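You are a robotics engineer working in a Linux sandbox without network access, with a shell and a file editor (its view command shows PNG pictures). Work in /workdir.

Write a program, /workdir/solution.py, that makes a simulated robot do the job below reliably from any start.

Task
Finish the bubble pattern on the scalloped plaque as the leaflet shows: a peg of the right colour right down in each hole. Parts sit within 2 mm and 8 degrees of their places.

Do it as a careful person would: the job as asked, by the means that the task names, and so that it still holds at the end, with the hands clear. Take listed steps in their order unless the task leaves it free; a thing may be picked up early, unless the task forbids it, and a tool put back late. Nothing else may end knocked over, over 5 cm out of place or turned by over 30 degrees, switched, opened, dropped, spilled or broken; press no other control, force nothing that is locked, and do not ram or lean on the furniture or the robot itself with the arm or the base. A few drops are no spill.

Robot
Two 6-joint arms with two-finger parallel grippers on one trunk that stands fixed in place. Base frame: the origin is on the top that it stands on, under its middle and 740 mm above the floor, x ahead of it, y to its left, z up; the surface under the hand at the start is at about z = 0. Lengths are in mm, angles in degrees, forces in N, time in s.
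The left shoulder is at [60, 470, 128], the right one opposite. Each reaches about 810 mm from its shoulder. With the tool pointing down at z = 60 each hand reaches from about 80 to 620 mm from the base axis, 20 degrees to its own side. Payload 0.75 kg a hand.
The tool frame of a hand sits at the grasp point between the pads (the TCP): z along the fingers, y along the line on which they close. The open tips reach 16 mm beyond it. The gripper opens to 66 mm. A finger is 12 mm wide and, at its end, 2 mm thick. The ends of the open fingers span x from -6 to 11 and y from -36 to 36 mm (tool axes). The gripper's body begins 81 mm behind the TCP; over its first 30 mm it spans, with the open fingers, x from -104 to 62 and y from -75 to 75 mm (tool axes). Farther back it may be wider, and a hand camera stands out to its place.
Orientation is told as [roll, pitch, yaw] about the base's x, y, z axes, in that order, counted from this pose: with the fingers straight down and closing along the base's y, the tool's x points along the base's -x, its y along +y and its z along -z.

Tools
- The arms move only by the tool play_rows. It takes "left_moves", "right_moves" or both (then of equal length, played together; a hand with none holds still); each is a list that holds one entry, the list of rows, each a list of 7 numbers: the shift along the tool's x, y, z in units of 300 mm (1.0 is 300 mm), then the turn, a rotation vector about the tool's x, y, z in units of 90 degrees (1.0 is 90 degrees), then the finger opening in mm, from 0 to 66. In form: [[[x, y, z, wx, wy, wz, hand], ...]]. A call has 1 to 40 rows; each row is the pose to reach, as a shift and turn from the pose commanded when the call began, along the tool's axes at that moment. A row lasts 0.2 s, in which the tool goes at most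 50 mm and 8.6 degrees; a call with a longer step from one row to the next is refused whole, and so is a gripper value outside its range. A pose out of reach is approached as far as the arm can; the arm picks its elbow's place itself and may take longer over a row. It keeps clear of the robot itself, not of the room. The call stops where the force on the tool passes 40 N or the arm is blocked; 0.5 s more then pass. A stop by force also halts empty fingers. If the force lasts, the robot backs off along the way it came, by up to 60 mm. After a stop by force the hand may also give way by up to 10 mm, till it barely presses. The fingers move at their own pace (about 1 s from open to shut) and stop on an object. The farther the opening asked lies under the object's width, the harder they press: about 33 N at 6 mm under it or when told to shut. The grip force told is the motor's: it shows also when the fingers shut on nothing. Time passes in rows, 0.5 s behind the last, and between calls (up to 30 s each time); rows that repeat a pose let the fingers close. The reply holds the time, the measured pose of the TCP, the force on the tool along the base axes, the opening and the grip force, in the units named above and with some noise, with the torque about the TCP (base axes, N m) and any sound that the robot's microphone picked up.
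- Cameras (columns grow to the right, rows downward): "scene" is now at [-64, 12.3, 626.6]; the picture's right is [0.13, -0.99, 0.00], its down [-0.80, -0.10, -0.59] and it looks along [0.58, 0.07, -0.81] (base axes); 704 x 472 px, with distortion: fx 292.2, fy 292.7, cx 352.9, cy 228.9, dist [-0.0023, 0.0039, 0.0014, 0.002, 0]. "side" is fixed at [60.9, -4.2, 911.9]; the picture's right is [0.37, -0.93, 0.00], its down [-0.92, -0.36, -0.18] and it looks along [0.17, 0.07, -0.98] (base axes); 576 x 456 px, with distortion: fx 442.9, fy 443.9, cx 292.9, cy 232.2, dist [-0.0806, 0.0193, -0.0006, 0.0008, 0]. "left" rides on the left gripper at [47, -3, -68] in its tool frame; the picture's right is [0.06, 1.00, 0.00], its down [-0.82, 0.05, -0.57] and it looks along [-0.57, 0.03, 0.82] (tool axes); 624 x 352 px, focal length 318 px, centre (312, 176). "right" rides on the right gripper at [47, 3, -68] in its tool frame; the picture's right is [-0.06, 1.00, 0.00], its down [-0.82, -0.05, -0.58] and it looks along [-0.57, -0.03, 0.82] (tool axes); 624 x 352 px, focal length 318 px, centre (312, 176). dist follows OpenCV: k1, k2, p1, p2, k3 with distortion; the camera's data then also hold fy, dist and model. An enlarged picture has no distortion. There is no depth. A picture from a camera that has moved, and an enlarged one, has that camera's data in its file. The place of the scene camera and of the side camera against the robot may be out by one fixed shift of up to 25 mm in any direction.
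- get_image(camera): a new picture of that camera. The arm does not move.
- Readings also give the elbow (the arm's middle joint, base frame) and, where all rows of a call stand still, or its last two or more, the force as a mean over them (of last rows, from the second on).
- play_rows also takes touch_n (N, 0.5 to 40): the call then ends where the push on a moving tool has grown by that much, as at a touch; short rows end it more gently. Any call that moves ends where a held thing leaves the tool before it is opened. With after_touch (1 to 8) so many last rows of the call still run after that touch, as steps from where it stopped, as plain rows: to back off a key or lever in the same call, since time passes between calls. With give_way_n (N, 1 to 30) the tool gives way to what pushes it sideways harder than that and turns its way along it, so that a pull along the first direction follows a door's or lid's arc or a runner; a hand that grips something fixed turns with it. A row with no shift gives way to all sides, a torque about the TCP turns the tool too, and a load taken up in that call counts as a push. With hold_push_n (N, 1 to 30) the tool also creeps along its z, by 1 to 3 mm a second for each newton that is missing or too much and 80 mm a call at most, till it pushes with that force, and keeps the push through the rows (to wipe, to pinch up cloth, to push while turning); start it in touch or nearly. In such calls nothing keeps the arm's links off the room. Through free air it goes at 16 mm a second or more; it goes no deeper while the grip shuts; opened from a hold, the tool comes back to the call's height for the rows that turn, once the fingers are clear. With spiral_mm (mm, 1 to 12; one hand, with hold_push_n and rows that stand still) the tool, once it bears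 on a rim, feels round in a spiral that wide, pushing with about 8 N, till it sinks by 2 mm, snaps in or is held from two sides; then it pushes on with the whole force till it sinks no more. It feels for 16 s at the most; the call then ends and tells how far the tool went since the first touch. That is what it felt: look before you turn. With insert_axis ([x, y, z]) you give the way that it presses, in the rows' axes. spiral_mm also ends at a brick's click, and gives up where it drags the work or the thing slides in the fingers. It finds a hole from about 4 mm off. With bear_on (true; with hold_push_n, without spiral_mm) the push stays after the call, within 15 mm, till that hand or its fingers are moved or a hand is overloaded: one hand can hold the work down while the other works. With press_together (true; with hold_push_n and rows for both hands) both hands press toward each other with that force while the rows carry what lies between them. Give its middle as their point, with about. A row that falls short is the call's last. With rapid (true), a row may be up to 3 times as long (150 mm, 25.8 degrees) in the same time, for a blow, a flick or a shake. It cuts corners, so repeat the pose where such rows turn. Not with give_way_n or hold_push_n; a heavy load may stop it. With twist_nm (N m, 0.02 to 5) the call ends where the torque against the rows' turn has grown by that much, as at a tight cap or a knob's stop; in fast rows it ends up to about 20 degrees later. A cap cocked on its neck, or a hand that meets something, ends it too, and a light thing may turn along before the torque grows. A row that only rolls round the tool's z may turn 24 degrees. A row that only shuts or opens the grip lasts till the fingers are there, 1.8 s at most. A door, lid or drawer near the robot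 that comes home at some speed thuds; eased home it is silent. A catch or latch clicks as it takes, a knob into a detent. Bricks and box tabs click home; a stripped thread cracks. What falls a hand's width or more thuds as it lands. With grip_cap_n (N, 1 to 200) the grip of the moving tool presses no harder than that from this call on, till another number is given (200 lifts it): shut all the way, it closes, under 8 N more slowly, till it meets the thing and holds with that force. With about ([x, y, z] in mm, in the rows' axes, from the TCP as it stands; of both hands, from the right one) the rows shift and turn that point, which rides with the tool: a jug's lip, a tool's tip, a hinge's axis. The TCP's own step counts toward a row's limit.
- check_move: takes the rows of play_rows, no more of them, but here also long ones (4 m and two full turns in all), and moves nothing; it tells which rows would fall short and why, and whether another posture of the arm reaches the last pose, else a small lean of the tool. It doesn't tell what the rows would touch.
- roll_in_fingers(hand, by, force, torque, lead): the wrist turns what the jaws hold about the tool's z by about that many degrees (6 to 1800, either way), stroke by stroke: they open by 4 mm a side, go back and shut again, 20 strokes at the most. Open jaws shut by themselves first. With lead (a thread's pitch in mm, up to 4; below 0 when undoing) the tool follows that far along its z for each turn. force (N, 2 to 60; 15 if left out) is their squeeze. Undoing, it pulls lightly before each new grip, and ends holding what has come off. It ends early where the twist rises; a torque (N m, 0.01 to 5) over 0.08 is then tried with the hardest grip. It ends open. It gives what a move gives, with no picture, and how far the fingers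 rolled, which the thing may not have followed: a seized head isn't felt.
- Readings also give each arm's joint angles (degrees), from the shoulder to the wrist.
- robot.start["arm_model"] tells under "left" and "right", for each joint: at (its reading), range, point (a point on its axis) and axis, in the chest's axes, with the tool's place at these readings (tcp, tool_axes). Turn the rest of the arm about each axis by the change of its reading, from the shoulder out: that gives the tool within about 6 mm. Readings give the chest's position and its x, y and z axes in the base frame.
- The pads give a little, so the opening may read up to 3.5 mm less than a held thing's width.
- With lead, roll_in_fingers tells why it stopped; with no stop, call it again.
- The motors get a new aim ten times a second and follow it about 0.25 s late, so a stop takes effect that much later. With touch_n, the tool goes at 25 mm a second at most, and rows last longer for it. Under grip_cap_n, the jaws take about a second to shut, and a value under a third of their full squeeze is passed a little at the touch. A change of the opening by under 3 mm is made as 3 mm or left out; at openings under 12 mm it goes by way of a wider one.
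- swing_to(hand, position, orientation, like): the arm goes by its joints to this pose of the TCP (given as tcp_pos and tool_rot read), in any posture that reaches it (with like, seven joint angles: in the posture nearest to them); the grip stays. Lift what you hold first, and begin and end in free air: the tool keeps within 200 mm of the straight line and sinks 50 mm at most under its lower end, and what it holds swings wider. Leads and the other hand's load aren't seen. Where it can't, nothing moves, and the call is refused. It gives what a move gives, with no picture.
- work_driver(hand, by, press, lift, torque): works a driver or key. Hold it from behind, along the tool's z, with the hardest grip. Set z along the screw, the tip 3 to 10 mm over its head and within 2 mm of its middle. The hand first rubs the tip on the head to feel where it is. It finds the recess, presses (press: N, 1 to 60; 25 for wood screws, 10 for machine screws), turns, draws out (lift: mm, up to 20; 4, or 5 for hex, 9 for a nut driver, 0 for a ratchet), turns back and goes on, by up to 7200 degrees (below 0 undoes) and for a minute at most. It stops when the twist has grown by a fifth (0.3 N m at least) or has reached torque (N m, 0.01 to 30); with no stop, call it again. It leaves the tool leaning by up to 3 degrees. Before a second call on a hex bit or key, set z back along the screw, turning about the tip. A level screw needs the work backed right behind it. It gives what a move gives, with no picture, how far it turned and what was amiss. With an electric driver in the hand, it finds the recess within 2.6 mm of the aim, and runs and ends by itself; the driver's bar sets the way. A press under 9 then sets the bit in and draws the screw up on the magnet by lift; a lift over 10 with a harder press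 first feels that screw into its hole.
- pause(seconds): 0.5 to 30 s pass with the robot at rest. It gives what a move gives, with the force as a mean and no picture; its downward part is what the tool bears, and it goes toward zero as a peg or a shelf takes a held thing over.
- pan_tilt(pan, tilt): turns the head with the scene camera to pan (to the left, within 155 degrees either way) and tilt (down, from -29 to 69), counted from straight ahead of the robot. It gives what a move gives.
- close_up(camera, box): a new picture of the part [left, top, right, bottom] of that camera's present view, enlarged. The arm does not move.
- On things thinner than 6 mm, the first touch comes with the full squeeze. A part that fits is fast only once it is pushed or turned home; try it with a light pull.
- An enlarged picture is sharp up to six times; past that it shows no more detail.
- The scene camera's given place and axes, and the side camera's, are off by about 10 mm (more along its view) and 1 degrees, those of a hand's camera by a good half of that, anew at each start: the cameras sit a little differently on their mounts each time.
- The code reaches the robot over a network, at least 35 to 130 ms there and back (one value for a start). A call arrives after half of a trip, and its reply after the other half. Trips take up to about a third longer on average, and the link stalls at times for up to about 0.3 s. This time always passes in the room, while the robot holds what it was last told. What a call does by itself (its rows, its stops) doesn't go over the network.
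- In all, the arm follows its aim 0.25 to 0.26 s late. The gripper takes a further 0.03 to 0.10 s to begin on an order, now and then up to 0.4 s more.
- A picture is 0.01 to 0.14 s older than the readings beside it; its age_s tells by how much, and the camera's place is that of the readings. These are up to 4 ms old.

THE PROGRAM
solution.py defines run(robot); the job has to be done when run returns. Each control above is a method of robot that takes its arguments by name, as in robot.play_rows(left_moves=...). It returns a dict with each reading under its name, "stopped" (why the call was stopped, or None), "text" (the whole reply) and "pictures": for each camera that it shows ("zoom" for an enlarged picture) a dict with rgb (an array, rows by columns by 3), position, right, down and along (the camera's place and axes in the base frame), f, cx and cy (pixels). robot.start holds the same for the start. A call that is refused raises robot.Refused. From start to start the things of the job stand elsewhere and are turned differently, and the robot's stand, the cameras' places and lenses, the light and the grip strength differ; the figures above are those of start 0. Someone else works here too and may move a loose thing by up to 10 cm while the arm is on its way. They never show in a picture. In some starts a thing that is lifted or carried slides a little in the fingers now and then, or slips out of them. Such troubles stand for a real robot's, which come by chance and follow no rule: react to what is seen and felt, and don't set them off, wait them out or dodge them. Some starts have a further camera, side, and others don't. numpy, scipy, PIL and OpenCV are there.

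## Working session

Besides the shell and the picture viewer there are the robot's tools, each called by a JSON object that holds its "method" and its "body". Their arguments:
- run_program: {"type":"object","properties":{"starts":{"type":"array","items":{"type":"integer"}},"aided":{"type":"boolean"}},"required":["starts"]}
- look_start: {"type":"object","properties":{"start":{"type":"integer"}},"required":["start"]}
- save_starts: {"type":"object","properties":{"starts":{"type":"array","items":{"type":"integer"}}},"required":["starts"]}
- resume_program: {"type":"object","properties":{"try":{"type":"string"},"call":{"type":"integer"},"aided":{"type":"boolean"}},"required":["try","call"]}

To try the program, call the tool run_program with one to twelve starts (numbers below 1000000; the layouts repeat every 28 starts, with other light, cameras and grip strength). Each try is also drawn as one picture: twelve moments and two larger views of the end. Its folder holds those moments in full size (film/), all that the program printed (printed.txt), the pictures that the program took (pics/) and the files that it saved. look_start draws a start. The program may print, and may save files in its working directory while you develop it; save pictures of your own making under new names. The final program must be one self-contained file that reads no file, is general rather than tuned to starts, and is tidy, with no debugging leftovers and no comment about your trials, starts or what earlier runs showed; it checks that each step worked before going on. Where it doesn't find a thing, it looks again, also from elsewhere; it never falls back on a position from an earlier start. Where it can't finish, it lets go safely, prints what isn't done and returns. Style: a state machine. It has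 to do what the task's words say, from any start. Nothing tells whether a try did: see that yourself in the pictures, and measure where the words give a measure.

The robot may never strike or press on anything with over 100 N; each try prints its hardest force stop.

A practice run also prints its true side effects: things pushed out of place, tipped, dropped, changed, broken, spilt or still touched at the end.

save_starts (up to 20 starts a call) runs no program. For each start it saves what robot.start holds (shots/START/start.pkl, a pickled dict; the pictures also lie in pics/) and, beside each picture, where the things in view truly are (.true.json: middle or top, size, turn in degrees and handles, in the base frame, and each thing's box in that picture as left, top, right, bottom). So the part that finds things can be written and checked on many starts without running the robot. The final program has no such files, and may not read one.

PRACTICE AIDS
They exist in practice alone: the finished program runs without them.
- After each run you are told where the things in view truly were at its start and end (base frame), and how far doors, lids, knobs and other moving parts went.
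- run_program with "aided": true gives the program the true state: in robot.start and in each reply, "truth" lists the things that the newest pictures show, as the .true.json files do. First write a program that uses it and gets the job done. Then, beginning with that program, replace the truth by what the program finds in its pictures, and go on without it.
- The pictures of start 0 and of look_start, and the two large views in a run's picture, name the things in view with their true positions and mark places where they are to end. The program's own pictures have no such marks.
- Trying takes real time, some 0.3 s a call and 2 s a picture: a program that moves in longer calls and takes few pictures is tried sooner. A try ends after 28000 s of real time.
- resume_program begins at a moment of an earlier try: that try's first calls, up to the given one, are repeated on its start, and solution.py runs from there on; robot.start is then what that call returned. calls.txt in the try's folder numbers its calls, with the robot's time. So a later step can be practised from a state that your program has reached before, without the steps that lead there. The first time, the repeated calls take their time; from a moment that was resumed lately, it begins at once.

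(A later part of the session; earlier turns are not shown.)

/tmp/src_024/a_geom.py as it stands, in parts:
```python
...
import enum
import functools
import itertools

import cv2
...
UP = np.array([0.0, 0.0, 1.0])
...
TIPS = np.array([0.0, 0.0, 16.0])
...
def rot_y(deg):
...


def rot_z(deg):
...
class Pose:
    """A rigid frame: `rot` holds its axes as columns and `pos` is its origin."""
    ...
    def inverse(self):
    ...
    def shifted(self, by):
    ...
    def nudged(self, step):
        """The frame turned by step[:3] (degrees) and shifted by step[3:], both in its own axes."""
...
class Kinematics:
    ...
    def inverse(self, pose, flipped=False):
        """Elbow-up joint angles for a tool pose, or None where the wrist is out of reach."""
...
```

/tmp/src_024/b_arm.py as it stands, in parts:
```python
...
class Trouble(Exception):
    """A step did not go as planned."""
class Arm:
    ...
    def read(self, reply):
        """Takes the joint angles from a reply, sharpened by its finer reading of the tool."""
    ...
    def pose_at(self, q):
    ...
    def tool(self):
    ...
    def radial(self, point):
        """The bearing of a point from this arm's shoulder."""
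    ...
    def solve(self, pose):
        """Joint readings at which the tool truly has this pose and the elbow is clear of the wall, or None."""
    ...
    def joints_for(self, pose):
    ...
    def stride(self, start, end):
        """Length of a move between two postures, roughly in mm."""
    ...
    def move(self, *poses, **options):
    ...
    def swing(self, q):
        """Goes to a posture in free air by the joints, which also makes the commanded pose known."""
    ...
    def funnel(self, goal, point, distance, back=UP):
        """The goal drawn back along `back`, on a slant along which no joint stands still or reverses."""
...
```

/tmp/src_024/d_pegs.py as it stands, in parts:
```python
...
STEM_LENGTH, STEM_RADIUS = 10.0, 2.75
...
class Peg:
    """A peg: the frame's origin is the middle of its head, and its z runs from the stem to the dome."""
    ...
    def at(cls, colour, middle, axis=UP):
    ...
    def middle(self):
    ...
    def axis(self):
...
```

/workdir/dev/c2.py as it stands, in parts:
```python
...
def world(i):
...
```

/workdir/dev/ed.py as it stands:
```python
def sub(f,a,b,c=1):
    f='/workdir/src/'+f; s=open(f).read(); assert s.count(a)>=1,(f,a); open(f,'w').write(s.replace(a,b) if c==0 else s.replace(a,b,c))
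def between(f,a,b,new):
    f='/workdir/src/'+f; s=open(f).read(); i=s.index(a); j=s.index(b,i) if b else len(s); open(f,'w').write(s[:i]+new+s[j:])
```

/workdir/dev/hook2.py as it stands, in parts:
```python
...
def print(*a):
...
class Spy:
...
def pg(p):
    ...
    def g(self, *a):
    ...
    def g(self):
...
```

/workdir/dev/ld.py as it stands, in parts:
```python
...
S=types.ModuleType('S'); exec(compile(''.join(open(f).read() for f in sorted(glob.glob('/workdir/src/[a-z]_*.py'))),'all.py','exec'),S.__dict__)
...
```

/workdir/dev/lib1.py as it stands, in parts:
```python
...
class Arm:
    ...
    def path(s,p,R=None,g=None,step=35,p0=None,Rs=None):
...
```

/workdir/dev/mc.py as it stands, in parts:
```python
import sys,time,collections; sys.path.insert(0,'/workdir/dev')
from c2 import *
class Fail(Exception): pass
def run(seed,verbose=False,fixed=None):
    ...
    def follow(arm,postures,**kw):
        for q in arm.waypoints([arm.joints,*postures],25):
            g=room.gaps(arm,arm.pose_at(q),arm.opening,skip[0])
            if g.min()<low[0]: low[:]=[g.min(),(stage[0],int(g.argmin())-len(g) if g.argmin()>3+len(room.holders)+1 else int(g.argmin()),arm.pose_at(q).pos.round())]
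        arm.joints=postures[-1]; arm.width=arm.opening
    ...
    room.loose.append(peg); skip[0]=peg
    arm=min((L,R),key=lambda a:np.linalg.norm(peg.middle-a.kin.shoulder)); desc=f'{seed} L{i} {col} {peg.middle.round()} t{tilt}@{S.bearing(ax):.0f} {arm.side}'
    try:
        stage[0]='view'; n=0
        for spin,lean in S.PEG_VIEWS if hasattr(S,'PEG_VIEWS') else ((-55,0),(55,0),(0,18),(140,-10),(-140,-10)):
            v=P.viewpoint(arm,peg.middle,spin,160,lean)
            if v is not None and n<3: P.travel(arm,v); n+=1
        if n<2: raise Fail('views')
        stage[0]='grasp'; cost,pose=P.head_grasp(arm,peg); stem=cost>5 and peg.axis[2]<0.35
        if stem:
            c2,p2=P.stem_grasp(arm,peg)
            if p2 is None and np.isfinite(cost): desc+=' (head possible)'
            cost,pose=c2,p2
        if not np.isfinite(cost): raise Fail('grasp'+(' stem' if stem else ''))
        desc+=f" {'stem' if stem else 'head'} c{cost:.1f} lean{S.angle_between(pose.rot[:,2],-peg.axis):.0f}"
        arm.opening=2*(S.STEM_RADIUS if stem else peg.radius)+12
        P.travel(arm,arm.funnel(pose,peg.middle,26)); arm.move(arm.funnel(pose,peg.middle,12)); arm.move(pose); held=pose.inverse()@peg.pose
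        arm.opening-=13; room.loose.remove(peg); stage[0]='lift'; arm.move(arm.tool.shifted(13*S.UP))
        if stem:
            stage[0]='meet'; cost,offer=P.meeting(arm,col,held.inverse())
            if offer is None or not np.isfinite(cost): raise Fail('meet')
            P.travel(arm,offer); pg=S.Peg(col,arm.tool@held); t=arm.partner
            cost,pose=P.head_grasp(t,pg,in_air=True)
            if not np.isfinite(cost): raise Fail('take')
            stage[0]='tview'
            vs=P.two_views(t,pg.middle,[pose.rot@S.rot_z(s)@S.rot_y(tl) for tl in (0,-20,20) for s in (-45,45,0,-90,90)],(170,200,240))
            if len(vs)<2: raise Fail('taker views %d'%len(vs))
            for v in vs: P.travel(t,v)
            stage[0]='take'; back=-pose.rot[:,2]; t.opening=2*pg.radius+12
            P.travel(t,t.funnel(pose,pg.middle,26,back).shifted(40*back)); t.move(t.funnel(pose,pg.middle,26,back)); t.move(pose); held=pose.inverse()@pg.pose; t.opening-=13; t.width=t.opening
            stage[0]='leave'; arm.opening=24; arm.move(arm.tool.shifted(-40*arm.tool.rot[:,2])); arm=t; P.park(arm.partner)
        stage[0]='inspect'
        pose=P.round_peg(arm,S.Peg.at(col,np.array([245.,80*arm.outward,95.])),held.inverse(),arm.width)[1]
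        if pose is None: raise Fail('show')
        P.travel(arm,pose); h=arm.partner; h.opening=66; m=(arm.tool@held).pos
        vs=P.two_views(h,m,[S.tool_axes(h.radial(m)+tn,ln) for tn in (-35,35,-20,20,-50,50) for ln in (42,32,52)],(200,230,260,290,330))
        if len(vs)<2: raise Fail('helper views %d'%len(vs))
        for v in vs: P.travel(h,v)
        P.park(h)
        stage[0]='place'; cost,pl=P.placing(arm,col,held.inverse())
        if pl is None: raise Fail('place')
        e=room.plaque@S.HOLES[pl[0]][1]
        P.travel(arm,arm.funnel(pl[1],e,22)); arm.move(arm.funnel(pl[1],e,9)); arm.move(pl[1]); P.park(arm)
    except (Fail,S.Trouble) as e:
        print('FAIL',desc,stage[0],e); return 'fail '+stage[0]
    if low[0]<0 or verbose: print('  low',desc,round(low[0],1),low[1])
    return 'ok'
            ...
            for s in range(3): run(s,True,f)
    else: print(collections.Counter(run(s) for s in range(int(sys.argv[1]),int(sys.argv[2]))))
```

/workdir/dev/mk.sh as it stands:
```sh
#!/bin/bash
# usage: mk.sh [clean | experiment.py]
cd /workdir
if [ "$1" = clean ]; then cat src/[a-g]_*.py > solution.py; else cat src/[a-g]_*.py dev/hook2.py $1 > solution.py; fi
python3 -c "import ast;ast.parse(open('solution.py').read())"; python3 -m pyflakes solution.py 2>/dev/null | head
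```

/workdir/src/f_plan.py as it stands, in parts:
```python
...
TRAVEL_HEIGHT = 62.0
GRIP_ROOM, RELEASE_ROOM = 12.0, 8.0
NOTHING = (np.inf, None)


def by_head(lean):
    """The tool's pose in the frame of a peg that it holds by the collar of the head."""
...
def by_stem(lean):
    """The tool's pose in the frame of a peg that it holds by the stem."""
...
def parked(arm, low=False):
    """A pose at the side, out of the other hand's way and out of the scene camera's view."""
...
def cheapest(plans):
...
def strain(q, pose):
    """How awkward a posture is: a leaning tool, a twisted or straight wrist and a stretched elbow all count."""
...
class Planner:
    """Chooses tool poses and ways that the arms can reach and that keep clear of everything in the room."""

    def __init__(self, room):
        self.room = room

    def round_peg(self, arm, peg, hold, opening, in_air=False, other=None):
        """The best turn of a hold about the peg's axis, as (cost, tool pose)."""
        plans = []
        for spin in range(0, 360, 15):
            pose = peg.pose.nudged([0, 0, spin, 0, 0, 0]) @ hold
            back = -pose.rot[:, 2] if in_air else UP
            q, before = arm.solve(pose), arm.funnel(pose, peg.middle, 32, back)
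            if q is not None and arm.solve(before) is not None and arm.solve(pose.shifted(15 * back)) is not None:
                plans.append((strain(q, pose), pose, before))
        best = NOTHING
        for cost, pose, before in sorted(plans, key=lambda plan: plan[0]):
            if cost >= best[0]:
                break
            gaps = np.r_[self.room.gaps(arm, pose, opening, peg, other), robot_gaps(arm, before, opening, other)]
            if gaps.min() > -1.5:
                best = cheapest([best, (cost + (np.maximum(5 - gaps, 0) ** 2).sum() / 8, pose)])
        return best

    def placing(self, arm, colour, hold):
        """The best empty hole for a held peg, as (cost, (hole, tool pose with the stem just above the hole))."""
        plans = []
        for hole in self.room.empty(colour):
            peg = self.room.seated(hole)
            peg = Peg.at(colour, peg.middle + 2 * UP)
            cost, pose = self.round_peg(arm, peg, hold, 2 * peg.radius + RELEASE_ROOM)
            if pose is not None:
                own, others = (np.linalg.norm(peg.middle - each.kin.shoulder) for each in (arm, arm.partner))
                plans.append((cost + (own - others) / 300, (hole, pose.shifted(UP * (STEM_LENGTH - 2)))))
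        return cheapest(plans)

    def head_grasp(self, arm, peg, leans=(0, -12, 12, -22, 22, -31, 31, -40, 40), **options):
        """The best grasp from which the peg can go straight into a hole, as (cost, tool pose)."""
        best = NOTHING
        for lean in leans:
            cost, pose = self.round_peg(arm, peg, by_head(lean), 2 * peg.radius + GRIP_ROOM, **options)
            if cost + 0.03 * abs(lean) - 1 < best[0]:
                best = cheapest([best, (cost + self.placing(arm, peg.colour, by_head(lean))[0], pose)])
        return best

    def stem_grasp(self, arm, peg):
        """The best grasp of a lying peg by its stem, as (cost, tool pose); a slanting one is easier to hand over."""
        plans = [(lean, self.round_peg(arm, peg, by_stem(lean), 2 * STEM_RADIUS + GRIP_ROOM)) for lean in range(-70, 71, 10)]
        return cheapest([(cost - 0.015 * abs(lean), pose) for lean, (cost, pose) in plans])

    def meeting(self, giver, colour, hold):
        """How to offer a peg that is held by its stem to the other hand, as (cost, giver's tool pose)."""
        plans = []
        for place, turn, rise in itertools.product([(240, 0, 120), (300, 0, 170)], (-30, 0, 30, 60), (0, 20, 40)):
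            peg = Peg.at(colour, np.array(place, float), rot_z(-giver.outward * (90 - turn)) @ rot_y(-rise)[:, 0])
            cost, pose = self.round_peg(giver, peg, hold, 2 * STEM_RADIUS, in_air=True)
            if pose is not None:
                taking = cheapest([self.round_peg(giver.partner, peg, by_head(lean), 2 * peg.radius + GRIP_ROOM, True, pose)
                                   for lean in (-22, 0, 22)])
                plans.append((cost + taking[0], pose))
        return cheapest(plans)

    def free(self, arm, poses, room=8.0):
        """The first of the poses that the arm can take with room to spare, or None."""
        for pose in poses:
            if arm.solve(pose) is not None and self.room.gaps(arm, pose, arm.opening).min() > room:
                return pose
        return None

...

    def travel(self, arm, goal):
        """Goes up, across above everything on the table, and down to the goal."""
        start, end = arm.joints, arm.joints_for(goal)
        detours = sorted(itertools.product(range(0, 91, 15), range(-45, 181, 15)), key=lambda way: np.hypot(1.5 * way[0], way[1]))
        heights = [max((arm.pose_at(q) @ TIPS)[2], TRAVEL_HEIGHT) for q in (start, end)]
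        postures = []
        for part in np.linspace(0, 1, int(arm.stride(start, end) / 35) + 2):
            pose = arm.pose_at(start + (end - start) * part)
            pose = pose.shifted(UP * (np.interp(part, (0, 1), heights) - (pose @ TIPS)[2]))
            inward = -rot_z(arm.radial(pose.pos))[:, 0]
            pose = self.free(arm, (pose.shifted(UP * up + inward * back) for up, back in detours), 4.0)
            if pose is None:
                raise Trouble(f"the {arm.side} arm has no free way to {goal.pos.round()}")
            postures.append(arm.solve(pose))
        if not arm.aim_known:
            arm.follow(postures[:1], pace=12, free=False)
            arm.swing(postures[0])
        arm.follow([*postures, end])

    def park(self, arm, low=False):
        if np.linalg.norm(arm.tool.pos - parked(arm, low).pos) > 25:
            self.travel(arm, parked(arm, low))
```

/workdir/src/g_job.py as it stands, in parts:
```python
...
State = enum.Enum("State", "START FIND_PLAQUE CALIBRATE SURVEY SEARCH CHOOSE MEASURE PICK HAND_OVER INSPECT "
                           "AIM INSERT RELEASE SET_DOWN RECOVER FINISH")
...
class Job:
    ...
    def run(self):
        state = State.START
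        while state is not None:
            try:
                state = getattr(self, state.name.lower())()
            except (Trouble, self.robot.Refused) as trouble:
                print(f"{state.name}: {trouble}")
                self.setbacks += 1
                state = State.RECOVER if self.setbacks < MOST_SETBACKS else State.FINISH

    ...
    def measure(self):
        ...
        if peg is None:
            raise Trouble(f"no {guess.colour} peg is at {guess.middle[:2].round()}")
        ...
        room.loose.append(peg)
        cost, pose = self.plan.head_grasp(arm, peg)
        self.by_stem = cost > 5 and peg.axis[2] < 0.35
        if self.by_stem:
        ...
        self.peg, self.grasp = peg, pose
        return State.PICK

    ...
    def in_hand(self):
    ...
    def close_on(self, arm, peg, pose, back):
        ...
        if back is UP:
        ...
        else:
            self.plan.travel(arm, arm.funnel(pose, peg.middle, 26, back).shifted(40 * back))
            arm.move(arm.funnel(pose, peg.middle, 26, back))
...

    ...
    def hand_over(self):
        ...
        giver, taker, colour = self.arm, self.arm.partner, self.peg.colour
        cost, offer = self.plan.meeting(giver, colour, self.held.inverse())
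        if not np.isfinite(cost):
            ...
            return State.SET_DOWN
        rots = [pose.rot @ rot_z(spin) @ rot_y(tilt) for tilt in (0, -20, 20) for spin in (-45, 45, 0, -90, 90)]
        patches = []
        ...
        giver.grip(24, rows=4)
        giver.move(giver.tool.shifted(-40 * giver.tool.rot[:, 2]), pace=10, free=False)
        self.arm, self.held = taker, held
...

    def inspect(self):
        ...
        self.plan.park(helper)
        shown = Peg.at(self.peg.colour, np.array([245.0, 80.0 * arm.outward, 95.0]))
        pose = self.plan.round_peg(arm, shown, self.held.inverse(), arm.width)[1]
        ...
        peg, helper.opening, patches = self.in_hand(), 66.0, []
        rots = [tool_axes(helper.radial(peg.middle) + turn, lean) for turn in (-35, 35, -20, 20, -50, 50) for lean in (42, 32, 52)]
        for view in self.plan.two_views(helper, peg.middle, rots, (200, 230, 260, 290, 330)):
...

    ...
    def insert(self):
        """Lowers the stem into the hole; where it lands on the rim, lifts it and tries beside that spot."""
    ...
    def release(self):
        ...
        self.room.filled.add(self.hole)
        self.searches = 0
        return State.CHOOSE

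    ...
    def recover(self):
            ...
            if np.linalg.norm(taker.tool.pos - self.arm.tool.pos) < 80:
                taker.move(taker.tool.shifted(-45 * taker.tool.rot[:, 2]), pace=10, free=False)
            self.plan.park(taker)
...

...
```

```bash
cd /workdir; cat > /tmp/e.py <<'E'
import sys; sys.path.insert(0,'/workdir/dev')
from ed import *
between('f_plan.py','    def __init__(self, room):','    def placing(','''    def __init__(self, room):
        self.room = room
        self.variety, self.dice = 0.0, np.random.default_rng(0)

    def round_peg(self, arm, peg, hold, opening, in_air=False, other=None):
        """The best turn of a hold about the peg's axis, as (cost, tool pose); `variety` blurs the ranking."""
        plans = []
        for spin in range(0, 360, 15):
            pose = peg.pose.nudged([0, 0, spin, 0, 0, 0]) @ hold
            back, distance = (-pose.rot[:, 2], 50) if in_air else (UP, 32)
            way = [pose, pose.shifted(0.6 * distance * back), arm.funnel(pose, peg.middle, distance, back)]
            if all(arm.solve(step) is not None for step in way):
                plans.append((strain(arm.solve(pose), pose) + self.variety * self.dice.random(), way))
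        best = NOTHING
        for cost, way in sorted(plans, key=lambda plan: plan[0]):
            if cost >= best[0]:
                break
            gaps = np.min([self.room.gaps(arm, step, opening, peg, other) for step in way[::2]], axis=0)
            if gaps.min() > -1.5:
                best = cheapest([best, (cost + (np.maximum(5 - gaps, 0) ** 2).sum() / 8, way[0])])
        return best

''')
between('f_plan.py','    def meeting(','    def free(','''    def any_grasp(self, arm, peg):
        """The best grasp by the head from any side, good only for taking the peg elsewhere, as (cost, tool pose)."""
        return cheapest([self.round_peg(arm, peg, by_head(lean), 2 * peg.radius + GRIP_ROOM) for lean in range(-150, 151, 15)])

    def meeting(self, giver, peg, hold):
        """How to offer a peg that is held by its stem, as (cost, (giver's tool pose, the other hand's hold))."""
        taker, offers = giver.partner, []
        for (x, z), turn, rise in itertools.product(MEETING_PLACES, (-30, 0, 30, 60), (0, 20, 40)):
            shown = Peg.at(peg.colour, np.array([x, 0.0, z]), rot_z(-giver.outward * (90 - turn)) @ rot_y(-rise)[:, 0])
            offers.append((*self.round_peg(giver, shown, hold, 2 * STEM_RADIUS, in_air=True), shown))
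        placings = {lean: self.placing(taker, peg.colour, by_head(lean))[0] for lean in LEANS[:7]}
        plans = []
        for cost, offer, shown in sorted(offers, key=lambda plan: plan[0])[:16]:
            for lean in placings if offer is not None else []:
                taking, pose = self.round_peg(taker, shown, by_head(lean), 2 * peg.radius + GRIP_ROOM, True, offer)
                if pose is not None:
                    plans.append((cost + taking + placings[lean], (offer, pose)))
        return cheapest(plans)

''')
sub('f_plan.py',"(giver's tool pose, the other hand's hold))","(giver's tool pose, taker's tool pose))")
sub('f_plan.py','NOTHING = (np.inf, None)\n','''LEANS = (0, -12, 12, -22, 22, -31, 31, -40, 40)
MEETING_PLACES = [(215, 110), (255, 130), (300, 170)]
NOTHING = (np.inf, None)
''')
between('f_plan.py','    def head_grasp(','    def stem_grasp(','''    def head_grasp(self, arm, peg):
        """The best grasp from which the peg can go straight into a hole, as (cost, tool pose)."""
        best = NOTHING
        for lean in LEANS:
            cost, pose = self.round_peg(arm, peg, by_head(lean), 2 * peg.radius + GRIP_ROOM)
            if cost + 0.03 * abs(lean) - 1 < best[0]:
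                best = cheapest([best, (cost + self.placing(arm, peg.colour, by_head(lean))[0], pose)])
        return best

''')
sub('f_plan.py','''    def meeting(''','''    def grasp(self, arm, peg):
        """How to take a peg that is on the table, as (tool pose, whether by the stem)."""
        cost, pose = self.head_grasp(arm, peg)
        if cost > 5 and peg.axis[2] < 0.35:
            stem_cost, stem_pose = self.stem_grasp(arm, peg)
            if stem_cost < cost:
                return stem_pose, True
        if not np.isfinite(cost):
            cost, pose = self.any_grasp(arm, peg)
        if not np.isfinite(cost):
            raise Trouble(f"the {arm.side} hand cannot take the {peg.colour} peg at {peg.middle[:2].round()}")
        return pose, False

    def meeting(''')
between('g_job.py','        cost, pose = self.plan.head_grasp(arm, peg)\n        self.by_stem','        return State.PICK','''        self.peg, (self.grasp, self.by_stem) = peg, self.plan.grasp(arm, peg)
''')
between('g_job.py','        cost, offer = self.plan.meeting(','        rots = [pose.rot @','''        cost, meeting = self.plan.meeting(giver, self.peg, self.held.inverse())
        if not np.isfinite(cost):
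            return State.SET_DOWN
        offer, pose = meeting
        self.plan.park(taker)
        self.plan.travel(giver, offer)
        peg, pose, taker.opening = self.in_hand(), pose.shifted((giver.tool @ self.held).pos - (offer @ self.held).pos), 66.0
''')
sub('g_job.py','self.plan.travel(arm, arm.funnel(pose, peg.middle, 26, back).shifted(40 * back))','self.plan.travel(arm, arm.funnel(pose, peg.middle, 50, back))')
sub('g_job.py','giver.move(giver.tool.shifted(-40 * giver.tool.rot[:, 2]), pace=10, free=False)','giver.move(giver.tool.shifted(-30 * giver.tool.rot[:, 2]), pace=10, free=False)')
sub('g_job.py','taker.move(taker.tool.shifted(-45 * taker.tool.rot[:, 2]), pace=10, free=False)','taker.move(taker.tool.shifted(-30 * taker.tool.rot[:, 2]), pace=10, free=False)')
sub('g_job.py','''                self.setbacks += 1
''','''                self.setbacks, self.plan.variety = self.setbacks + 1, 1.5
''')
sub('g_job.py','''        self.searches = 0
        return State.CHOOSE''','''        self.searches, self.plan.variety = 0, 0.0
        return State.CHOOSE''')
E
python3 /tmp/e.py
python3 - <<'E'
s=open('/workdir/dev/mc.py').read()
a=s.index("        stage[0]='grasp'"); b=s.index("        desc+=f\" {'stem'")
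s=s[:a]+"        stage[0]='grasp'; pose,stem=P.grasp(arm,peg); cost=0\n"+s[b:]
a=s.index("            stage[0]='meet'"); b=s.index("            stage[0]='tview'")
s=s[:a]+"""            stage[0]='meet'; t0=time.process_time(); cost,m=P.meeting(arm,peg,held.inverse()); TT.append(time.process_time()-t0); CC.append(cost)
            if m is None or not np.isfinite(cost): raise Fail('meet')
            offer,pose=m; P.travel(arm,offer); pg=S.Peg(col,arm.tool@held); t=arm.partner
"""+s[b:]
s=s.replace("t.funnel(pose,pg.middle,26,back).shifted(40*back)","t.funnel(pose,pg.middle,50,back)").replace("-40*arm.tool","-30*arm.tool")
s=s.replace("class Fail","TT=[]; CC=[]\nclass Fail").replace("if g.min()<low[0]:","g[-2]+=8\n            if g.min()<low[0]:").replace("if low[0]<0 or","if low[0]<-1.5 or")
s=s.replace("int(sys.argv[2]))))","int(sys.argv[2]))),np.percentile(TT,[50,100]),np.percentile(CC,[10,50,90,100]))")
open('/workdir/dev/mc.py','w').write(s)
E
(OMP_NUM_THREADS=1 python3 dev/mc.py 0 120 > /tmp/a.txt & OMP_NUM_THREADS=1 python3 dev/mc.py 120 240 > /tmp/b.txt; wait); cat /tmp/a.txt /tmp/b.txt | head -60
```

```text
FAIL 6 L12 green [ 60. 278.  10.] t90@-134 left head c0.0 lean40 inspect the right arm has no free way to [114. -73. 142.]
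FAIL 55 L26 pink [138. -60.  12.] t110@21 right stem c0.0 lean110 meet meet
  low 76 L15 pink [ -39. -385.   15.] t0@0 right head c0.0 lean40 -7.7 ('inspect', -1, array([  95., -136.,   99.]))
FAIL 99 L26 green [128. 348.  10.] t90@-81 left head c0.0 lean40 inspect the right arm has no free way to [113. -72. 143.]
FAIL 117 L3 pink [366. 128.  12.] t90@171 left head c0.0 lean40 inspect the right arm has no free way to [114. -74. 141.]
Counter({'ok': 116, 'fail inspect': 3, 'fail meet': 1}) [2.73 4.99] [3.94 5.22 7.23  nan]
FAIL 135 L13 green [255. 157.  10.] t151@-3 left stem c0.0 lean150 meet meet
FAIL 155 L3 red [230. 258.   8.] t90@159 left head c0.0 lean90 inspect show
FAIL 166 L25 green [ 149. -215.   10.] t110@-128 right stem c0.0 lean120 meet meet
FAIL 182 L21 blue [ -7. 363.  11.] t110@176 left grasp the left hand cannot take the blue peg at [ -7. 363.]
FAIL 204 L20 green [264.  85.  10.] t110@-29 left stem c0.0 lean110 meet meet
  low 228 L18 green [401. 338.  15.] t0@0 left head c0.0 lean0 -5.5 ('inspect', 4, array([368., 263.,  87.]))
  low 237 L21 red [-36. -68.   8.] t90@-168 right head c0.0 lean40 -12.5 ('inspect', -1, array([ 102., -100.,   95.]))
Counter({'ok': 115, 'fail meet': 3, 'fail inspect': 1, 'fail grasp': 1}) [2.49 4.93] [4.06 5.15 7.77  nan]
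numpy/lib/_function_base_impl.py:4671: RuntimeWarning: invalid value encountered in subtract
  diff_b_a = subtract(b, a)
numpy/lib/_function_base_impl.py:4671: RuntimeWarning: invalid value encountered in subtract
  diff_b_a = subtract(b, a)
```

```bash
cd /workdir; cat > dev/mc2.py <<'E'
import sys,time,collections,itertools; sys.path.insert(0,'/workdir/dev')
from c2 import *
# which meeting geometries work, over holds and leaflet distances
res=collections.defaultdict(list)
L,R,room,P=world(4); room.loose=[]; room.leaflet=S.Pose(np.eye(3),[float(sys.argv[1]),0,0])
cases=[(g,ln) for g in (L,) for ln in (-70,-50,-30,0,30,50,70)]
for g,ln in cases:
    g.width=4.5; t=g.partner; t.width=66; hold=S.by_stem(ln); out=[]
    for x,y,z in [(215,0,110),(255,0,130),(300,0,170),(240,-70,120),(240,70,120),(280,-70,150),(280,70,150),(260,0,80)]:
      for turn in (-60,-30,0,30,60,90):
        for rise in (0,20,40,60,80):
            sh=S.Peg.at('blue',np.array([x,y,z],float),S.rot_z(-g.outward*(90-turn))@S.rot_y(-rise)[:,0])
            c,off=P.round_peg(g,sh,hold,5.5,in_air=True)
            if off is None or c>5: continue
            b=min((P.round_peg(t,sh,S.by_head(l),33,True,off)[0]+0.02*abs(l),l) for l in (0,-22,22,-31,31))
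            if np.isfinite(b[0]): out.append((round(c+b[0],1),(x,y,z),turn,rise,b[1]))
    g.width=66
    print(ln,len(out),*[(float(o[0]),*o[1:]) for o in sorted(out)[:5]])
E
(OMP_NUM_THREADS=1 python3 dev/mc2.py 355 > /tmp/a.txt & OMP_NUM_THREADS=1 python3 dev/mc2.py 430 > /tmp/b.txt; wait); cat /tmp/a.txt /tmp/b.txt
```

```text
-70 166 (3.8, (300, 0, 170), 30, 20, 31) (4.0, (280, -70, 150), 30, 0, 31) (4.0, (280, -70, 150), 30, 20, 31) (4.1, (240, -70, 120), 30, 0, 31) (4.1, (300, 0, 170), 0, 20, 31)
-50 113 (4.7, (300, 0, 170), 30, 0, -31) (4.8, (280, -70, 150), 30, 0, 31) (4.9, (280, 70, 150), -30, 20, -31) (4.9, (280, 70, 150), 30, 0, -31) (4.9, (300, 0, 170), -30, 20, -31)
-30 63 (6.2, (255, 0, 130), -30, 20, -31) (6.2, (280, 70, 150), 0, 20, -31) (6.3, (300, 0, 170), 0, 20, -31) (6.4, (215, 0, 110), -30, 20, -31) (6.4, (240, 70, 120), 0, 20, -31)
0 10 (7.7, (280, 70, 150), 0, 0, -31) (7.9, (300, 0, 170), 0, 0, -31) (8.1, (240, 70, 120), 0, 0, -31) (8.2, (280, -70, 150), 0, 0, 31) (8.3, (255, 0, 130), 0, 0, 31)
30 36 (6.0, (280, 70, 150), 0, 20, -31) (6.2, (300, 0, 170), 0, 20, -31) (6.3, (280, -70, 150), 60, 20, -31) (6.4, (255, 0, 130), 60, 20, -31) (6.4, (280, -70, 150), 0, 20, -31)
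50 77 (4.8, (280, 70, 150), -30, 20, -31) (4.9, (240, 70, 120), -30, 20, -31) (5.2, (280, -70, 150), 30, 0, 31) (5.2, (280, 70, 150), 0, 20, -31) (5.2, (280, 70, 150), 0, 40, -31)
70 131 (3.8, (300, 0, 170), -30, 20, -31) (3.9, (280, 70, 150), -30, 20, -31) (4.1, (240, 70, 120), -30, 20, -31) (4.1, (240, 70, 120), -30, 40, -31) (4.2, (215, 0, 110), -30, 40, -31)
-70 193 (3.8, (300, 0, 170), 30, 20, 31) (4.0, (280, -70, 150), 30, 0, 31) (4.0, (280, -70, 150), 30, 20, 31) (4.0, (280, 70, 150), 30, 0, 31) (4.0, (300, 0, 170), 30, 0, 31)
-50 137 (4.7, (300, 0, 170), -30, 20, -31) (4.7, (300, 0, 170), 30, 0, 31) (4.8, (280, -70, 150), 30, 0, 31) (4.8, (280, 70, 150), -30, 20, -31) (4.9, (280, 70, 150), 30, 0, 31)
-30 87 (5.7, (280, 70, 150), -30, 20, -31) (5.7, (300, 0, 170), -30, 20, -31) (5.9, (240, 70, 120), -30, 20, -31) (5.9, (280, 70, 150), -30, 40, -31) (6.0, (255, 0, 130), -30, 20, -31)
0 18 (7.4, (280, -70, 150), 60, 0, 31) (7.5, (240, 70, 120), 60, 0, 31) (7.6, (255, 0, 130), 60, 0, 31) (7.6, (280, 70, 150), 60, 0, 31) (7.6, (300, 0, 170), 60, 0, -31)
30 57 (5.5, (280, 70, 150), -30, 20, -31) (5.5, (300, 0, 170), -30, 20, -31) (5.7, (240, 70, 120), -30, 20, -31) (5.8, (255, 0, 130), -30, 20, -31) (6.0, (280, 70, 150), 0, 20, -31)
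50 105 (4.7, (280, 70, 150), -30, 20, -31) (4.7, (300, 0, 170), -30, 20, -31) (4.8, (280, 70, 150), -30, 40, -31) (4.9, (240, 70, 120), -30, 20, -31) (4.9, (255, 0, 130), -30, 40, -31)
70 154 (3.8, (300, 0, 170), -30, 20, -31) (3.9, (280, 70, 150), -30, 20, -31) (4.0, (280, -70, 150), -30, 40, -31) (4.0, (300, 0, 170), -30, 40, -31) (4.1, (240, -70, 120), -30, 40, -31)
```

```bash
cd /workdir; cat > /tmp/e.py <<'E'
import sys; sys.path.insert(0,'/workdir/dev')
from ed import *
between('f_plan.py','        taker, offers = giver.partner, []','    def free(','''        taker, plans = giver.partner, []
        placings = {lean: self.placing(taker, peg.colour, by_head(lean))[0] for lean in (-31, -16, 0, 16, 31)}
        for (x, z), turn, rise in itertools.product(MEETING_PLACES, (-30, 0, 30, 60), (0, 20)):
            shown = Peg.at(peg.colour, np.array([x, 0.0, z]), rot_z(-giver.outward * (90 - turn)) @ rot_y(-rise)[:, 0])
            giving, offer = self.round_peg(giver, shown, hold, 2 * STEM_RADIUS, in_air=True)
            for lean in placings if offer is not None else []:
                taking, pose = self.round_peg(taker, shown, by_head(lean), 2 * peg.radius + GRIP_ROOM, True, offer)
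                plans.append((giving + taking + placings[lean], (offer, pose)))
        return cheapest(plans)

''')
sub('f_plan.py','''LEANS = (0, -12, 12, -22, 22, -31, 31, -40, 40)
''','')
sub('f_plan.py','for lean in LEANS:','for lean in (0, -12, 12, -22, 22, -31, 31, -40, 40):')
sub('g_job.py','for turn in (-35, 35, -20, 20, -50, 50) for lean','for turn in (-20, 35, -5, 20, 50) for lean')
sub('g_job.py','[245.0, 80.0 * arm.outward, 95.0]','[260.0, 80.0 * arm.outward, 100.0]')
E
python3 /tmp/e.py; sed -i 's/(-35,35,-20,20,-50,50)/(-20,35,-5,20,50)/; s/\[245.,80\*arm.outward,95.\]/[260.,80*arm.outward,100.]/' dev/mc.py
(OMP_NUM_THREADS=1 python3 dev/mc.py 0 140 > /tmp/a.txt & OMP_NUM_THREADS=1 python3 dev/mc.py 140 280 > /tmp/b.txt; wait) 2>/dev/null; cat /tmp/a.txt /tmp/b.txt | head -60
```

```text
FAIL 0 L23 green [ -26. -309.   10.] t110@-127 right stem c0.0 lean110 inspect the right arm has no free way to [164. -26. 133.]
FAIL 3 L22 blue [ 419. -180.   11.] t110@-109 right stem c0.0 lean110 inspect the right arm has no free way to [165. -27. 133.]
FAIL 6 L12 green [ 60. 278.  10.] t90@-134 left head c0.0 lean40 inspect the right arm has no free way to [122. -73. 111.]
FAIL 10 L21 pink [ 408. -293.   11.] t151@50 right stem c0.0 lean150 inspect the right arm has no free way to [164. -27. 133.]
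FAIL 15 L26 green [ 242. -209.   10.] t151@93 right stem c0.0 lean150 inspect the right arm has no free way to [299. -93. 110.]
FAIL 21 L8 pink [  66. -260.   11.] t180@123 right stem c0.0 lean150 inspect the right arm has no free way to [163. -26. 133.]
FAIL 28 L18 pink [ 125. -266.   12.] t110@-136 right stem c0.0 lean130 inspect the right arm has no free way to [164. -26. 132.]
FAIL 33 L24 red [ 346. -393.    8.] t110@156 right stem c0.0 lean110 inspect the right arm has no free way to [164. -26. 132.]
FAIL 46 L14 pink [ 117. -206.   11.] t151@3 right stem c0.0 lean150 inspect the right arm has no free way to [164. -27. 133.]
FAIL 51 L10 pink [ 62. -78.  11.] t151@-151 right stem c0.0 lean150 inspect the right arm has no free way to [163. -26. 133.]
FAIL 54 L8 blue [ -28. -175.   11.] t110@-17 right stem c0.0 lean110 inspect the right arm has no free way to [163. -26. 133.]
FAIL 55 L26 pink [138. -60.  12.] t110@21 right stem c0.0 lean110 meet meet
FAIL 60 L4 red [  13. -172.    8.] t110@0 right stem c0.0 lean110 inspect the right arm has no free way to [164. -27. 132.]
FAIL 72 L26 pink [ 228. -361.   12.] t90@176 right stem c0.0 lean110 inspect the right arm has no free way to [163. -26. 134.]
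  low 76 L15 pink [ -39. -385.   15.] t0@0 right head c0.0 lean40 -4.8 ('inspect', -1, array([ 104., -131.,  103.]))
FAIL 99 L26 green [128. 348.  10.] t90@-81 left head c0.0 lean40 inspect the right arm has no free way to [121. -73. 112.]
  low 102 L12 blue [437. 337.  15.] t0@0 left head c0.0 lean0 -5.3 ('inspect', 4, array([389., 275.,  96.]))
FAIL 111 L13 blue [ 411. -163.   11.] t110@-93 right stem c0.0 lean110 inspect the right arm has no free way to [164. -27. 133.]
FAIL 117 L3 pink [366. 128.  12.] t90@171 left head c0.0 lean40 inspect the right arm has no free way to [122. -74. 110.]
FAIL 134 L21 pink [ -15. -187.   12.] t90@31 right stem c0.0 lean110 inspect the right arm has no free way to [164. -27. 133.]
FAIL 135 L13 green [255. 157.  10.] t151@-3 left stem c0.0 lean150 meet meet
Counter({'ok': 121, 'fail inspect': 17, 'fail meet': 2}) [2.43 4.18] [3.93 5.11 7.29  nan]
FAIL 141 L10 green [  81. -288.    9.] t180@105 right stem c0.0 lean150 inspect the right arm has no free way to [163. -26. 133.]
FAIL 155 L3 red [230. 258.   8.] t90@159 left head c0.0 lean90 inspect show
FAIL 157 L1 red [ -16. -124.    8.] t151@-9 right stem c0.0 lean150 inspect the right arm has no free way to [163. -26. 132.]
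FAIL 161 L27 red [ 380. -222.    8.] t151@-137 right stem c0.0 lean140 inspect the right arm has no free way to [163. -26. 133.]
FAIL 166 L25 green [ 149. -215.   10.] t110@-128 right stem c0.0 lean120 meet meet
FAIL 179 L27 pink [ 249. -404.   11.] t151@-53 right stem c0.0 lean150 inspect the right arm has no free way to [163. -26. 133.]
FAIL 182 L21 blue [ -7. 363.  11.] t110@176 left grasp the left hand cannot take the blue peg at [ -7. 363.]
FAIL 190 L8 green [ 104. -320.   10.] t90@174 right stem c0.0 lean120 inspect the right arm has no free way to [299. -93. 109.]
  low 191 L2 pink [ -17. -291.   15.] t0@0 right head c0.0 lean31 -3.2 ('inspect', -1, array([  72., -145.,  110.]))
FAIL 196 L7 pink [ 175. -388.   11.] t151@137 right stem c0.0 lean140 inspect the right arm has no free way to [163. -27. 133.]
FAIL 204 L20 green [264.  85.  10.] t110@-29 left stem c0.0 lean110 meet meet
FAIL 214 L0 blue [ 299. -310.   10.] t90@-79 right stem c0.0 lean110 inspect the right arm has no free way to [163. -27. 132.]
  low 228 L18 green [401. 338.  15.] t0@0 left head c0.0 lean0 -4.4 ('inspect', 4, array([374., 265.,  97.]))
FAIL 232 L18 green [ 375. -307.   10.] t151@-113 right stem c0.0 lean150 inspect the right arm has no free way to [164. -26. 132.]
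FAIL 236 L15 pink [ 163. -359.   12.] t110@-153 right stem c0.0 lean130 inspect the right arm has no free way to [163. -28. 132.]
FAIL 242 L20 blue [ -30. -184.   10.] t151@-17 right stem c0.0 lean150 inspect the right arm has no free way to [164. -27. 132.]
FAIL 252 L23 green [  47. -165.   10.] t151@22 right stem c0.0 lean150 inspect the right arm has no free way to [299. -92. 109.]
FAIL 257 L21 green [350. -41.  10.] t110@18 right stem c0.0 lean110 inspect the right arm has no free way to [164. -27. 133.]
FAIL 259 L5 green [ 308. -291.   10.] t151@127 right stem c0.0 lean150 inspect the right arm has no free way to [163. -26. 132.]
  low 265 L20 red [ 21. -85.   8.] t90@-146 right head c0.0 lean40 -10.8 ('inspect', -1, array([138., -69.,  93.]))
Counter({'ok': 123, 'fail inspect': 14, 'fail meet': 2, 'fail grasp': 1}) [2.45 4.13] [3.99 5.08 7.54  nan]
```

```bash
cd /workdir; cat > /tmp/d.py <<'E'
import sys; sys.path.insert(0,'/workdir/dev')
import mc; from mc import *
old=S.Planner.travel
def tr(self,arm,goal):
    try: old(self,arm,goal)
    except S.Trouble:
        a,b=arm.joints,arm.solve(goal); print(a.round(),b.round(),'other',arm.partner.joints.round(),arm.partner.tool.pos.round())
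        for u in np.linspace(0,1,9):
            q=a+(b-a)*u; p=arm.pose_at(q); g=self.room.gaps(arm,p,arm.opening); print('  ',q.round(),p.pos.round(),g.min().round(),g.argmin()-len(g), [arm.solve(p.shifted(S.UP*up-S.rot_z(arm.radial(p.pos))[:,0]*bk)) is not None for up,bk in ((0,0),(0,45),(45,0),(45,45),(0,90))])
        raise
S.Planner.travel=tr
for s in (0,6,15): run(s)
old=S.Planner.meeting
E
python3 /tmp/d.py
```

```text
[  5. -14. 104.   2.  91.   9.] [ 86.   4. 115. -43.  34.  72.] other [ 68.  41.  55. -10. 112. -25.] [260.  70. 111.]
   [  5. -14. 104.   2.  91.   9.] [ 340. -440.  240.] 24.0 -23 [True, True, True, True, True]
   [ 15. -12. 106.  -4.  84.  17.] [ 359. -403.  222.] 65.0 -23 [True, True, True, True, True]
   [ 25. -10. 107.  -9.  77.  25.] [ 371. -359.  207.] 73.0 -1 [True, True, True, True, False]
   [ 36.  -7. 108. -15.  70.  32.] [ 374. -306.  193.] 73.0 -1 [True, False, True, False, False]
   [ 46.  -5. 110. -21.  63.  40.] [ 365. -247.  181.] 71.0 -1 [True, False, True, False, False]
   [ 56.  -3. 111. -26.  56.  48.] [ 341. -185.  169.] 24.0 -2 [True, False, True, False, False]
   [ 66.  -1. 113. -32.  49.  56.] [ 300. -124.  158.] -5.0 -2 [True, True, True, False, False]
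   [ 76.   2. 114. -38.  42.  64.] [240. -69. 146.] -35.0 -2 [True, True, True, False, False]
   [ 86.   4. 115. -43.  34.  72.] [164. -26. 133.] 17.0 -2 [True, True, True, True, False]
FAIL 0 L23 green [ -26. -309.   10.] t110@-127 right stem c0.0 lean110 inspect the right arm has no free way to [164. -26. 133.]
[  45.   16.  108.   67.   48. -103.] [ 97.  -2. 132. -79.  38. 111.] other [ 74.  40.  63. -31. 105. -46.] [254.  70. 110.]
   [  45.   16.  108.   67.   48. -103.] [286. -34. 106.] 14.0 -2 [True, True, True, True, True]
   [ 52.  14. 111.  49.  46. -76.] [237. -54.  75.] -20.0 -2 [True, True, True, True, True]
   [ 58.  12. 114.  31.  45. -50.] [205. -80.  53.] -36.0 -2 [True, True, True, True, True]
   [ 65.  10. 117.  13.  44. -23.] [ 190. -103.   41.] -10.0 -2 [True, True, True, True, True]
   [ 71.   7. 120.  -6.  43.   4.] [ 184. -117.   39.] -5.0 -2 [True, True, True, True, True]
   [ 77.   5. 123. -24.  42.  30.] [ 181. -119.   48.] -7.0 -2 [True, True, True, True, False]
   [ 84.   3. 126. -42.  41.  57.] [ 174. -110.   64.] -9.0 -2 [True, True, True, False, False]
   [ 90.   1. 129. -60.  39.  84.] [155. -93.  87.] -2.0 -2 [True, True, True, False, False]
   [ 97.  -2. 132. -79.  38. 111.] [122. -73. 111.] 17.0 -1 [True, False, True, False, False]
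FAIL 6 L12 green [ 60. 278.  10.] t90@-134 left head c0.0 lean40 inspect the right arm has no free way to [122. -73. 111.]
[ 86.   4. 114. -43.  32.  68.] [  38.   12.  114.   69.   49. -111.] other [ 68.  42.  55. -13. 113. -24.] [260.  70. 111.]
   [ 86.   4. 114. -43.  32.  68.] [163. -26. 134.] 17.0 -2 [True, True, True, True, False]
   [ 80.   5. 114. -29.  34.  45.] [189. -51. 109.] -9.0 -2 [True, True, True, True, False]
   [ 74.   6. 114. -15.  36.  23.] [204. -73.  89.] -23.0 -2 [True, True, True, True, False]
   [ 68.   7. 114.  -1.  39.   1.] [214. -89.  74.] -24.0 -2 [True, True, True, True, True]
   [ 62.   8. 114.  13.  41. -21.] [220. -99.  67.] -17.0 -2 [True, True, True, True, True]
   [ 56.   9. 114.  27.  43. -44.] [ 228. -101.   67.] -13.0 -2 [True, True, True, True, True]
   [ 50.  10. 114.  41.  45. -66.] [242. -99.  75.] -5.0 -2 [True, True, True, True, True]
   [ 44.  11. 114.  55.  47. -88.] [265. -94.  90.] 10.0 -2 [True, True, True, True, True]
   [  38.   12.  114.   69.   49. -111.] [299. -93. 110.] 20.0 -2 [True, True, True, True, True]
FAIL 15 L26 green [ 242. -209.   10.] t151@93 right stem c0.0 lean150 inspect the right arm has no free way to [299. -93. 110.]
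```

```bash
cd /workdir; cat > /tmp/e.py <<'E'
import sys; sys.path.insert(0,'/workdir/dev')
from ed import *
between('f_plan.py','    def travel(self, arm, goal):','    def park(','''    def way_round(self, arm, line):
        """Postures that keep as near to a line of poses as the obstacles allow, or None."""
        lengths = np.linalg.norm(DETOURS * [1.0, 1.3, 1.2], axis=1)
        queue, tried = sorted((length, 0, detour, []) for detour, length in enumerate(lengths)), set()
        while queue:
            cost, index, detour, postures = heapq.heappop(queue)
            if (index, detour) in tried:
                continue
            tried.add((index, detour))
            pose = self.free(arm, [line[index].shifted(rot_z(arm.radial(line[index].pos)) @ DETOURS[detour])], 4.0)
            if pose is None:
                continue
            postures = [*postures, arm.solve(pose).tolist()]
            if index == len(line) - 1:
                return np.array(postures)
            for near in np.nonzero(np.abs(DETOURS - DETOURS[detour]).max(1) <= 30)[0]:
                heapq.heappush(queue, (cost + lengths[near], index + 1, near, postures))
        return None

    def travel(self, arm, goal):
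        """Goes up, across above everything on the table, and down to the goal."""
        start, end = arm.joints, arm.joints_for(goal)
        heights = [max((arm.pose_at(q) @ TIPS)[2], TRAVEL_HEIGHT) for q in (start, end)]
        line = []
        for part in np.linspace(0, 1, int(arm.stride(start, end) / 35) + 2):
            pose = arm.pose_at(start + (end - start) * part)
            line.append(pose.shifted(UP * (np.interp(part, (0, 1), heights) - (pose @ TIPS)[2])))
        postures = self.way_round(arm, line)
        if postures is None:
            raise Trouble(f"the {arm.side} arm has no free way to {goal.pos.round()}")
        if not arm.aim_known:
            arm.follow(postures[:1], pace=12, free=False)
            arm.swing(postures[0])
        arm.follow([*postures, end])

''')
sub('f_plan.py','NOTHING = (np.inf, None)\n','''DETOURS = np.array(list(itertools.product(range(-180, 61, 30), range(-90, 91, 30), range(0, 151, 30))), float)
NOTHING = (np.inf, None)
''')
sub('a_geom.py','import functools\n','import functools\nimport heapq\n')
E
python3 /tmp/e.py
cat > /tmp/d.py <<'E'
import sys; sys.path.insert(0,'/workdir/dev')
import mc; from mc import *
old=S.Planner.meeting
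def me(self,g,peg,hold):
    r=old(self,g,peg,hold)
    print({l:round(self.placing(g.partner,peg.colour,S.by_head(l))[0],1) for l in (-31,-16,0,16,31)},r[0],g.partner.width,g.width,self.room.leaflet.pos,self.room.plaque.pos)
    return r
S.Planner.meeting=me
for s in (55,135,166,204): run(s)
E
python3 /tmp/d.py
(OMP_NUM_THREADS=1 python3 dev/mc.py 0 140 > /tmp/a.txt & OMP_NUM_THREADS=1 python3 dev/mc.py 140 280 > /tmp/b.txt; wait) 2>/dev/null; cat /tmp/a.txt /tmp/b.txt | head -30
```

```text
{-31: inf, -16: inf, 0: inf, 16: inf, 31: inf} inf 66 4.5 [404.   0.   0.] [264. -27.  15.]
FAIL 55 L26 pink [138. -60.  12.] t110@21 right stem c0.0 lean110 meet meet
{-31: inf, -16: inf, 0: inf, 16: inf, 31: inf} inf 66 4.5 [505.   0.   0.] [365.  72.  15.]
FAIL 135 L13 green [255. 157.  10.] t151@-3 left stem c0.0 lean150 meet meet
{-31: inf, -16: inf, 0: inf, 16: inf, 31: inf} inf 66 4.5 [387.   0.   0.] [247. -67.  15.]
FAIL 166 L25 green [ 149. -215.   10.] t110@-128 right stem c0.0 lean120 meet meet
{-31: inf, -16: inf, 0: inf, 16: inf, 31: inf} inf 66 4.5 [410.   0.   0.] [270. -42.  15.]
FAIL 204 L20 green [264.  85.  10.] t110@-29 left stem c0.0 lean110 meet meet
Still running in the background as job /tmp/bash_jobs.1000/20848ca4e8f0 (pid 4923).
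```

```bash
cd /workdir; cat > /tmp/e.py <<'E'
import sys; sys.path.insert(0,'/workdir/dev')
from ed import *
sub('f_plan.py','cost, pose = self.round_peg(arm, peg, hold, 2 * peg.radius + RELEASE_ROOM)','cost, pose = self.round_peg(arm, peg, hold, 2 * peg.radius + RELEASE_ROOM, other=parked(arm.partner))')
E
python3 /tmp/e.py; sleep 45; cat /tmp/a.txt /tmp/b.txt | head -30; ps aux | grep mc.py | head
```

```text
agent     5061  0.0  0.0   4320  2704 ?        S    18:42   0:00 grep mc.py
```

```bash
cd /workdir; cat /tmp/a.txt /tmp/b.txt | head -30; cat > /tmp/d.py <<'E'
import sys; sys.path.insert(0,'/workdir/dev')
import mc; from mc import *
old=S.Planner.way_round; T=[]
def w(self,arm,line):
    t=time.process_time(); r=old(self,arm,line); T.append(time.process_time()-t); return r
S.Planner.way_round=w
print([run(s) for s in (0,6,15,55,135,166,204,3,4)]); print(np.sort(T)[::-1][:12],np.median(T))
E
python3 /tmp/d.py; dev/mk.sh
```

```text
FAIL 55 L26 pink [138. -60.  12.] t110@21 right stem c0.0 lean110 meet meet
  low 97 L3 green [ 414. -403.   15.] t0@0 right head c0.0 lean0 -2.4 ('inspect', 4, array([ 401., -363.,  105.]))
  low 102 L12 blue [437. 337.  15.] t0@0 left head c0.0 lean0 -5.0 ('inspect', 4, array([392., 274., 104.]))
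FAIL 135 L13 green [255. 157.  10.] t151@-3 left stem c0.0 lean150 meet meet
Counter({'ok': 138, 'fail meet': 2}) [2.35 4.29] [3.93 5.11 7.29  nan]
FAIL 155 L3 red [230. 258.   8.] t90@159 left head c0.0 lean90 inspect show
  low 156 L27 blue [ -36. -131.   15.] t0@0 right head c0.0 lean0 -2.8 ('inspect', -1, array([ -15., -129.,   90.]))
FAIL 166 L25 green [ 149. -215.   10.] t110@-128 right stem c0.0 lean120 meet meet
FAIL 182 L21 blue [ -7. 363.  11.] t110@176 left grasp the left hand cannot take the blue peg at [ -7. 363.]
FAIL 204 L20 green [264.  85.  10.] t110@-29 left stem c0.0 lean110 meet meet
  low 228 L18 green [401. 338.  15.] t0@0 left head c0.0 lean0 -3.7 ('inspect', 4, array([378., 266., 103.]))
Counter({'ok': 136, 'fail meet': 2, 'fail inspect': 1, 'fail grasp': 1}) [2.38 4.38] [3.99 5.08 7.54  nan]
['ok', 'ok', 'ok', 'ok', 'ok', 'ok', 'ok', 'ok', 'ok']
[3.77 3.75 3.5  3.43 2.66 2.41 2.37 2.08 2.03 1.89 1.15 1.05] 0.015401341499998722
```

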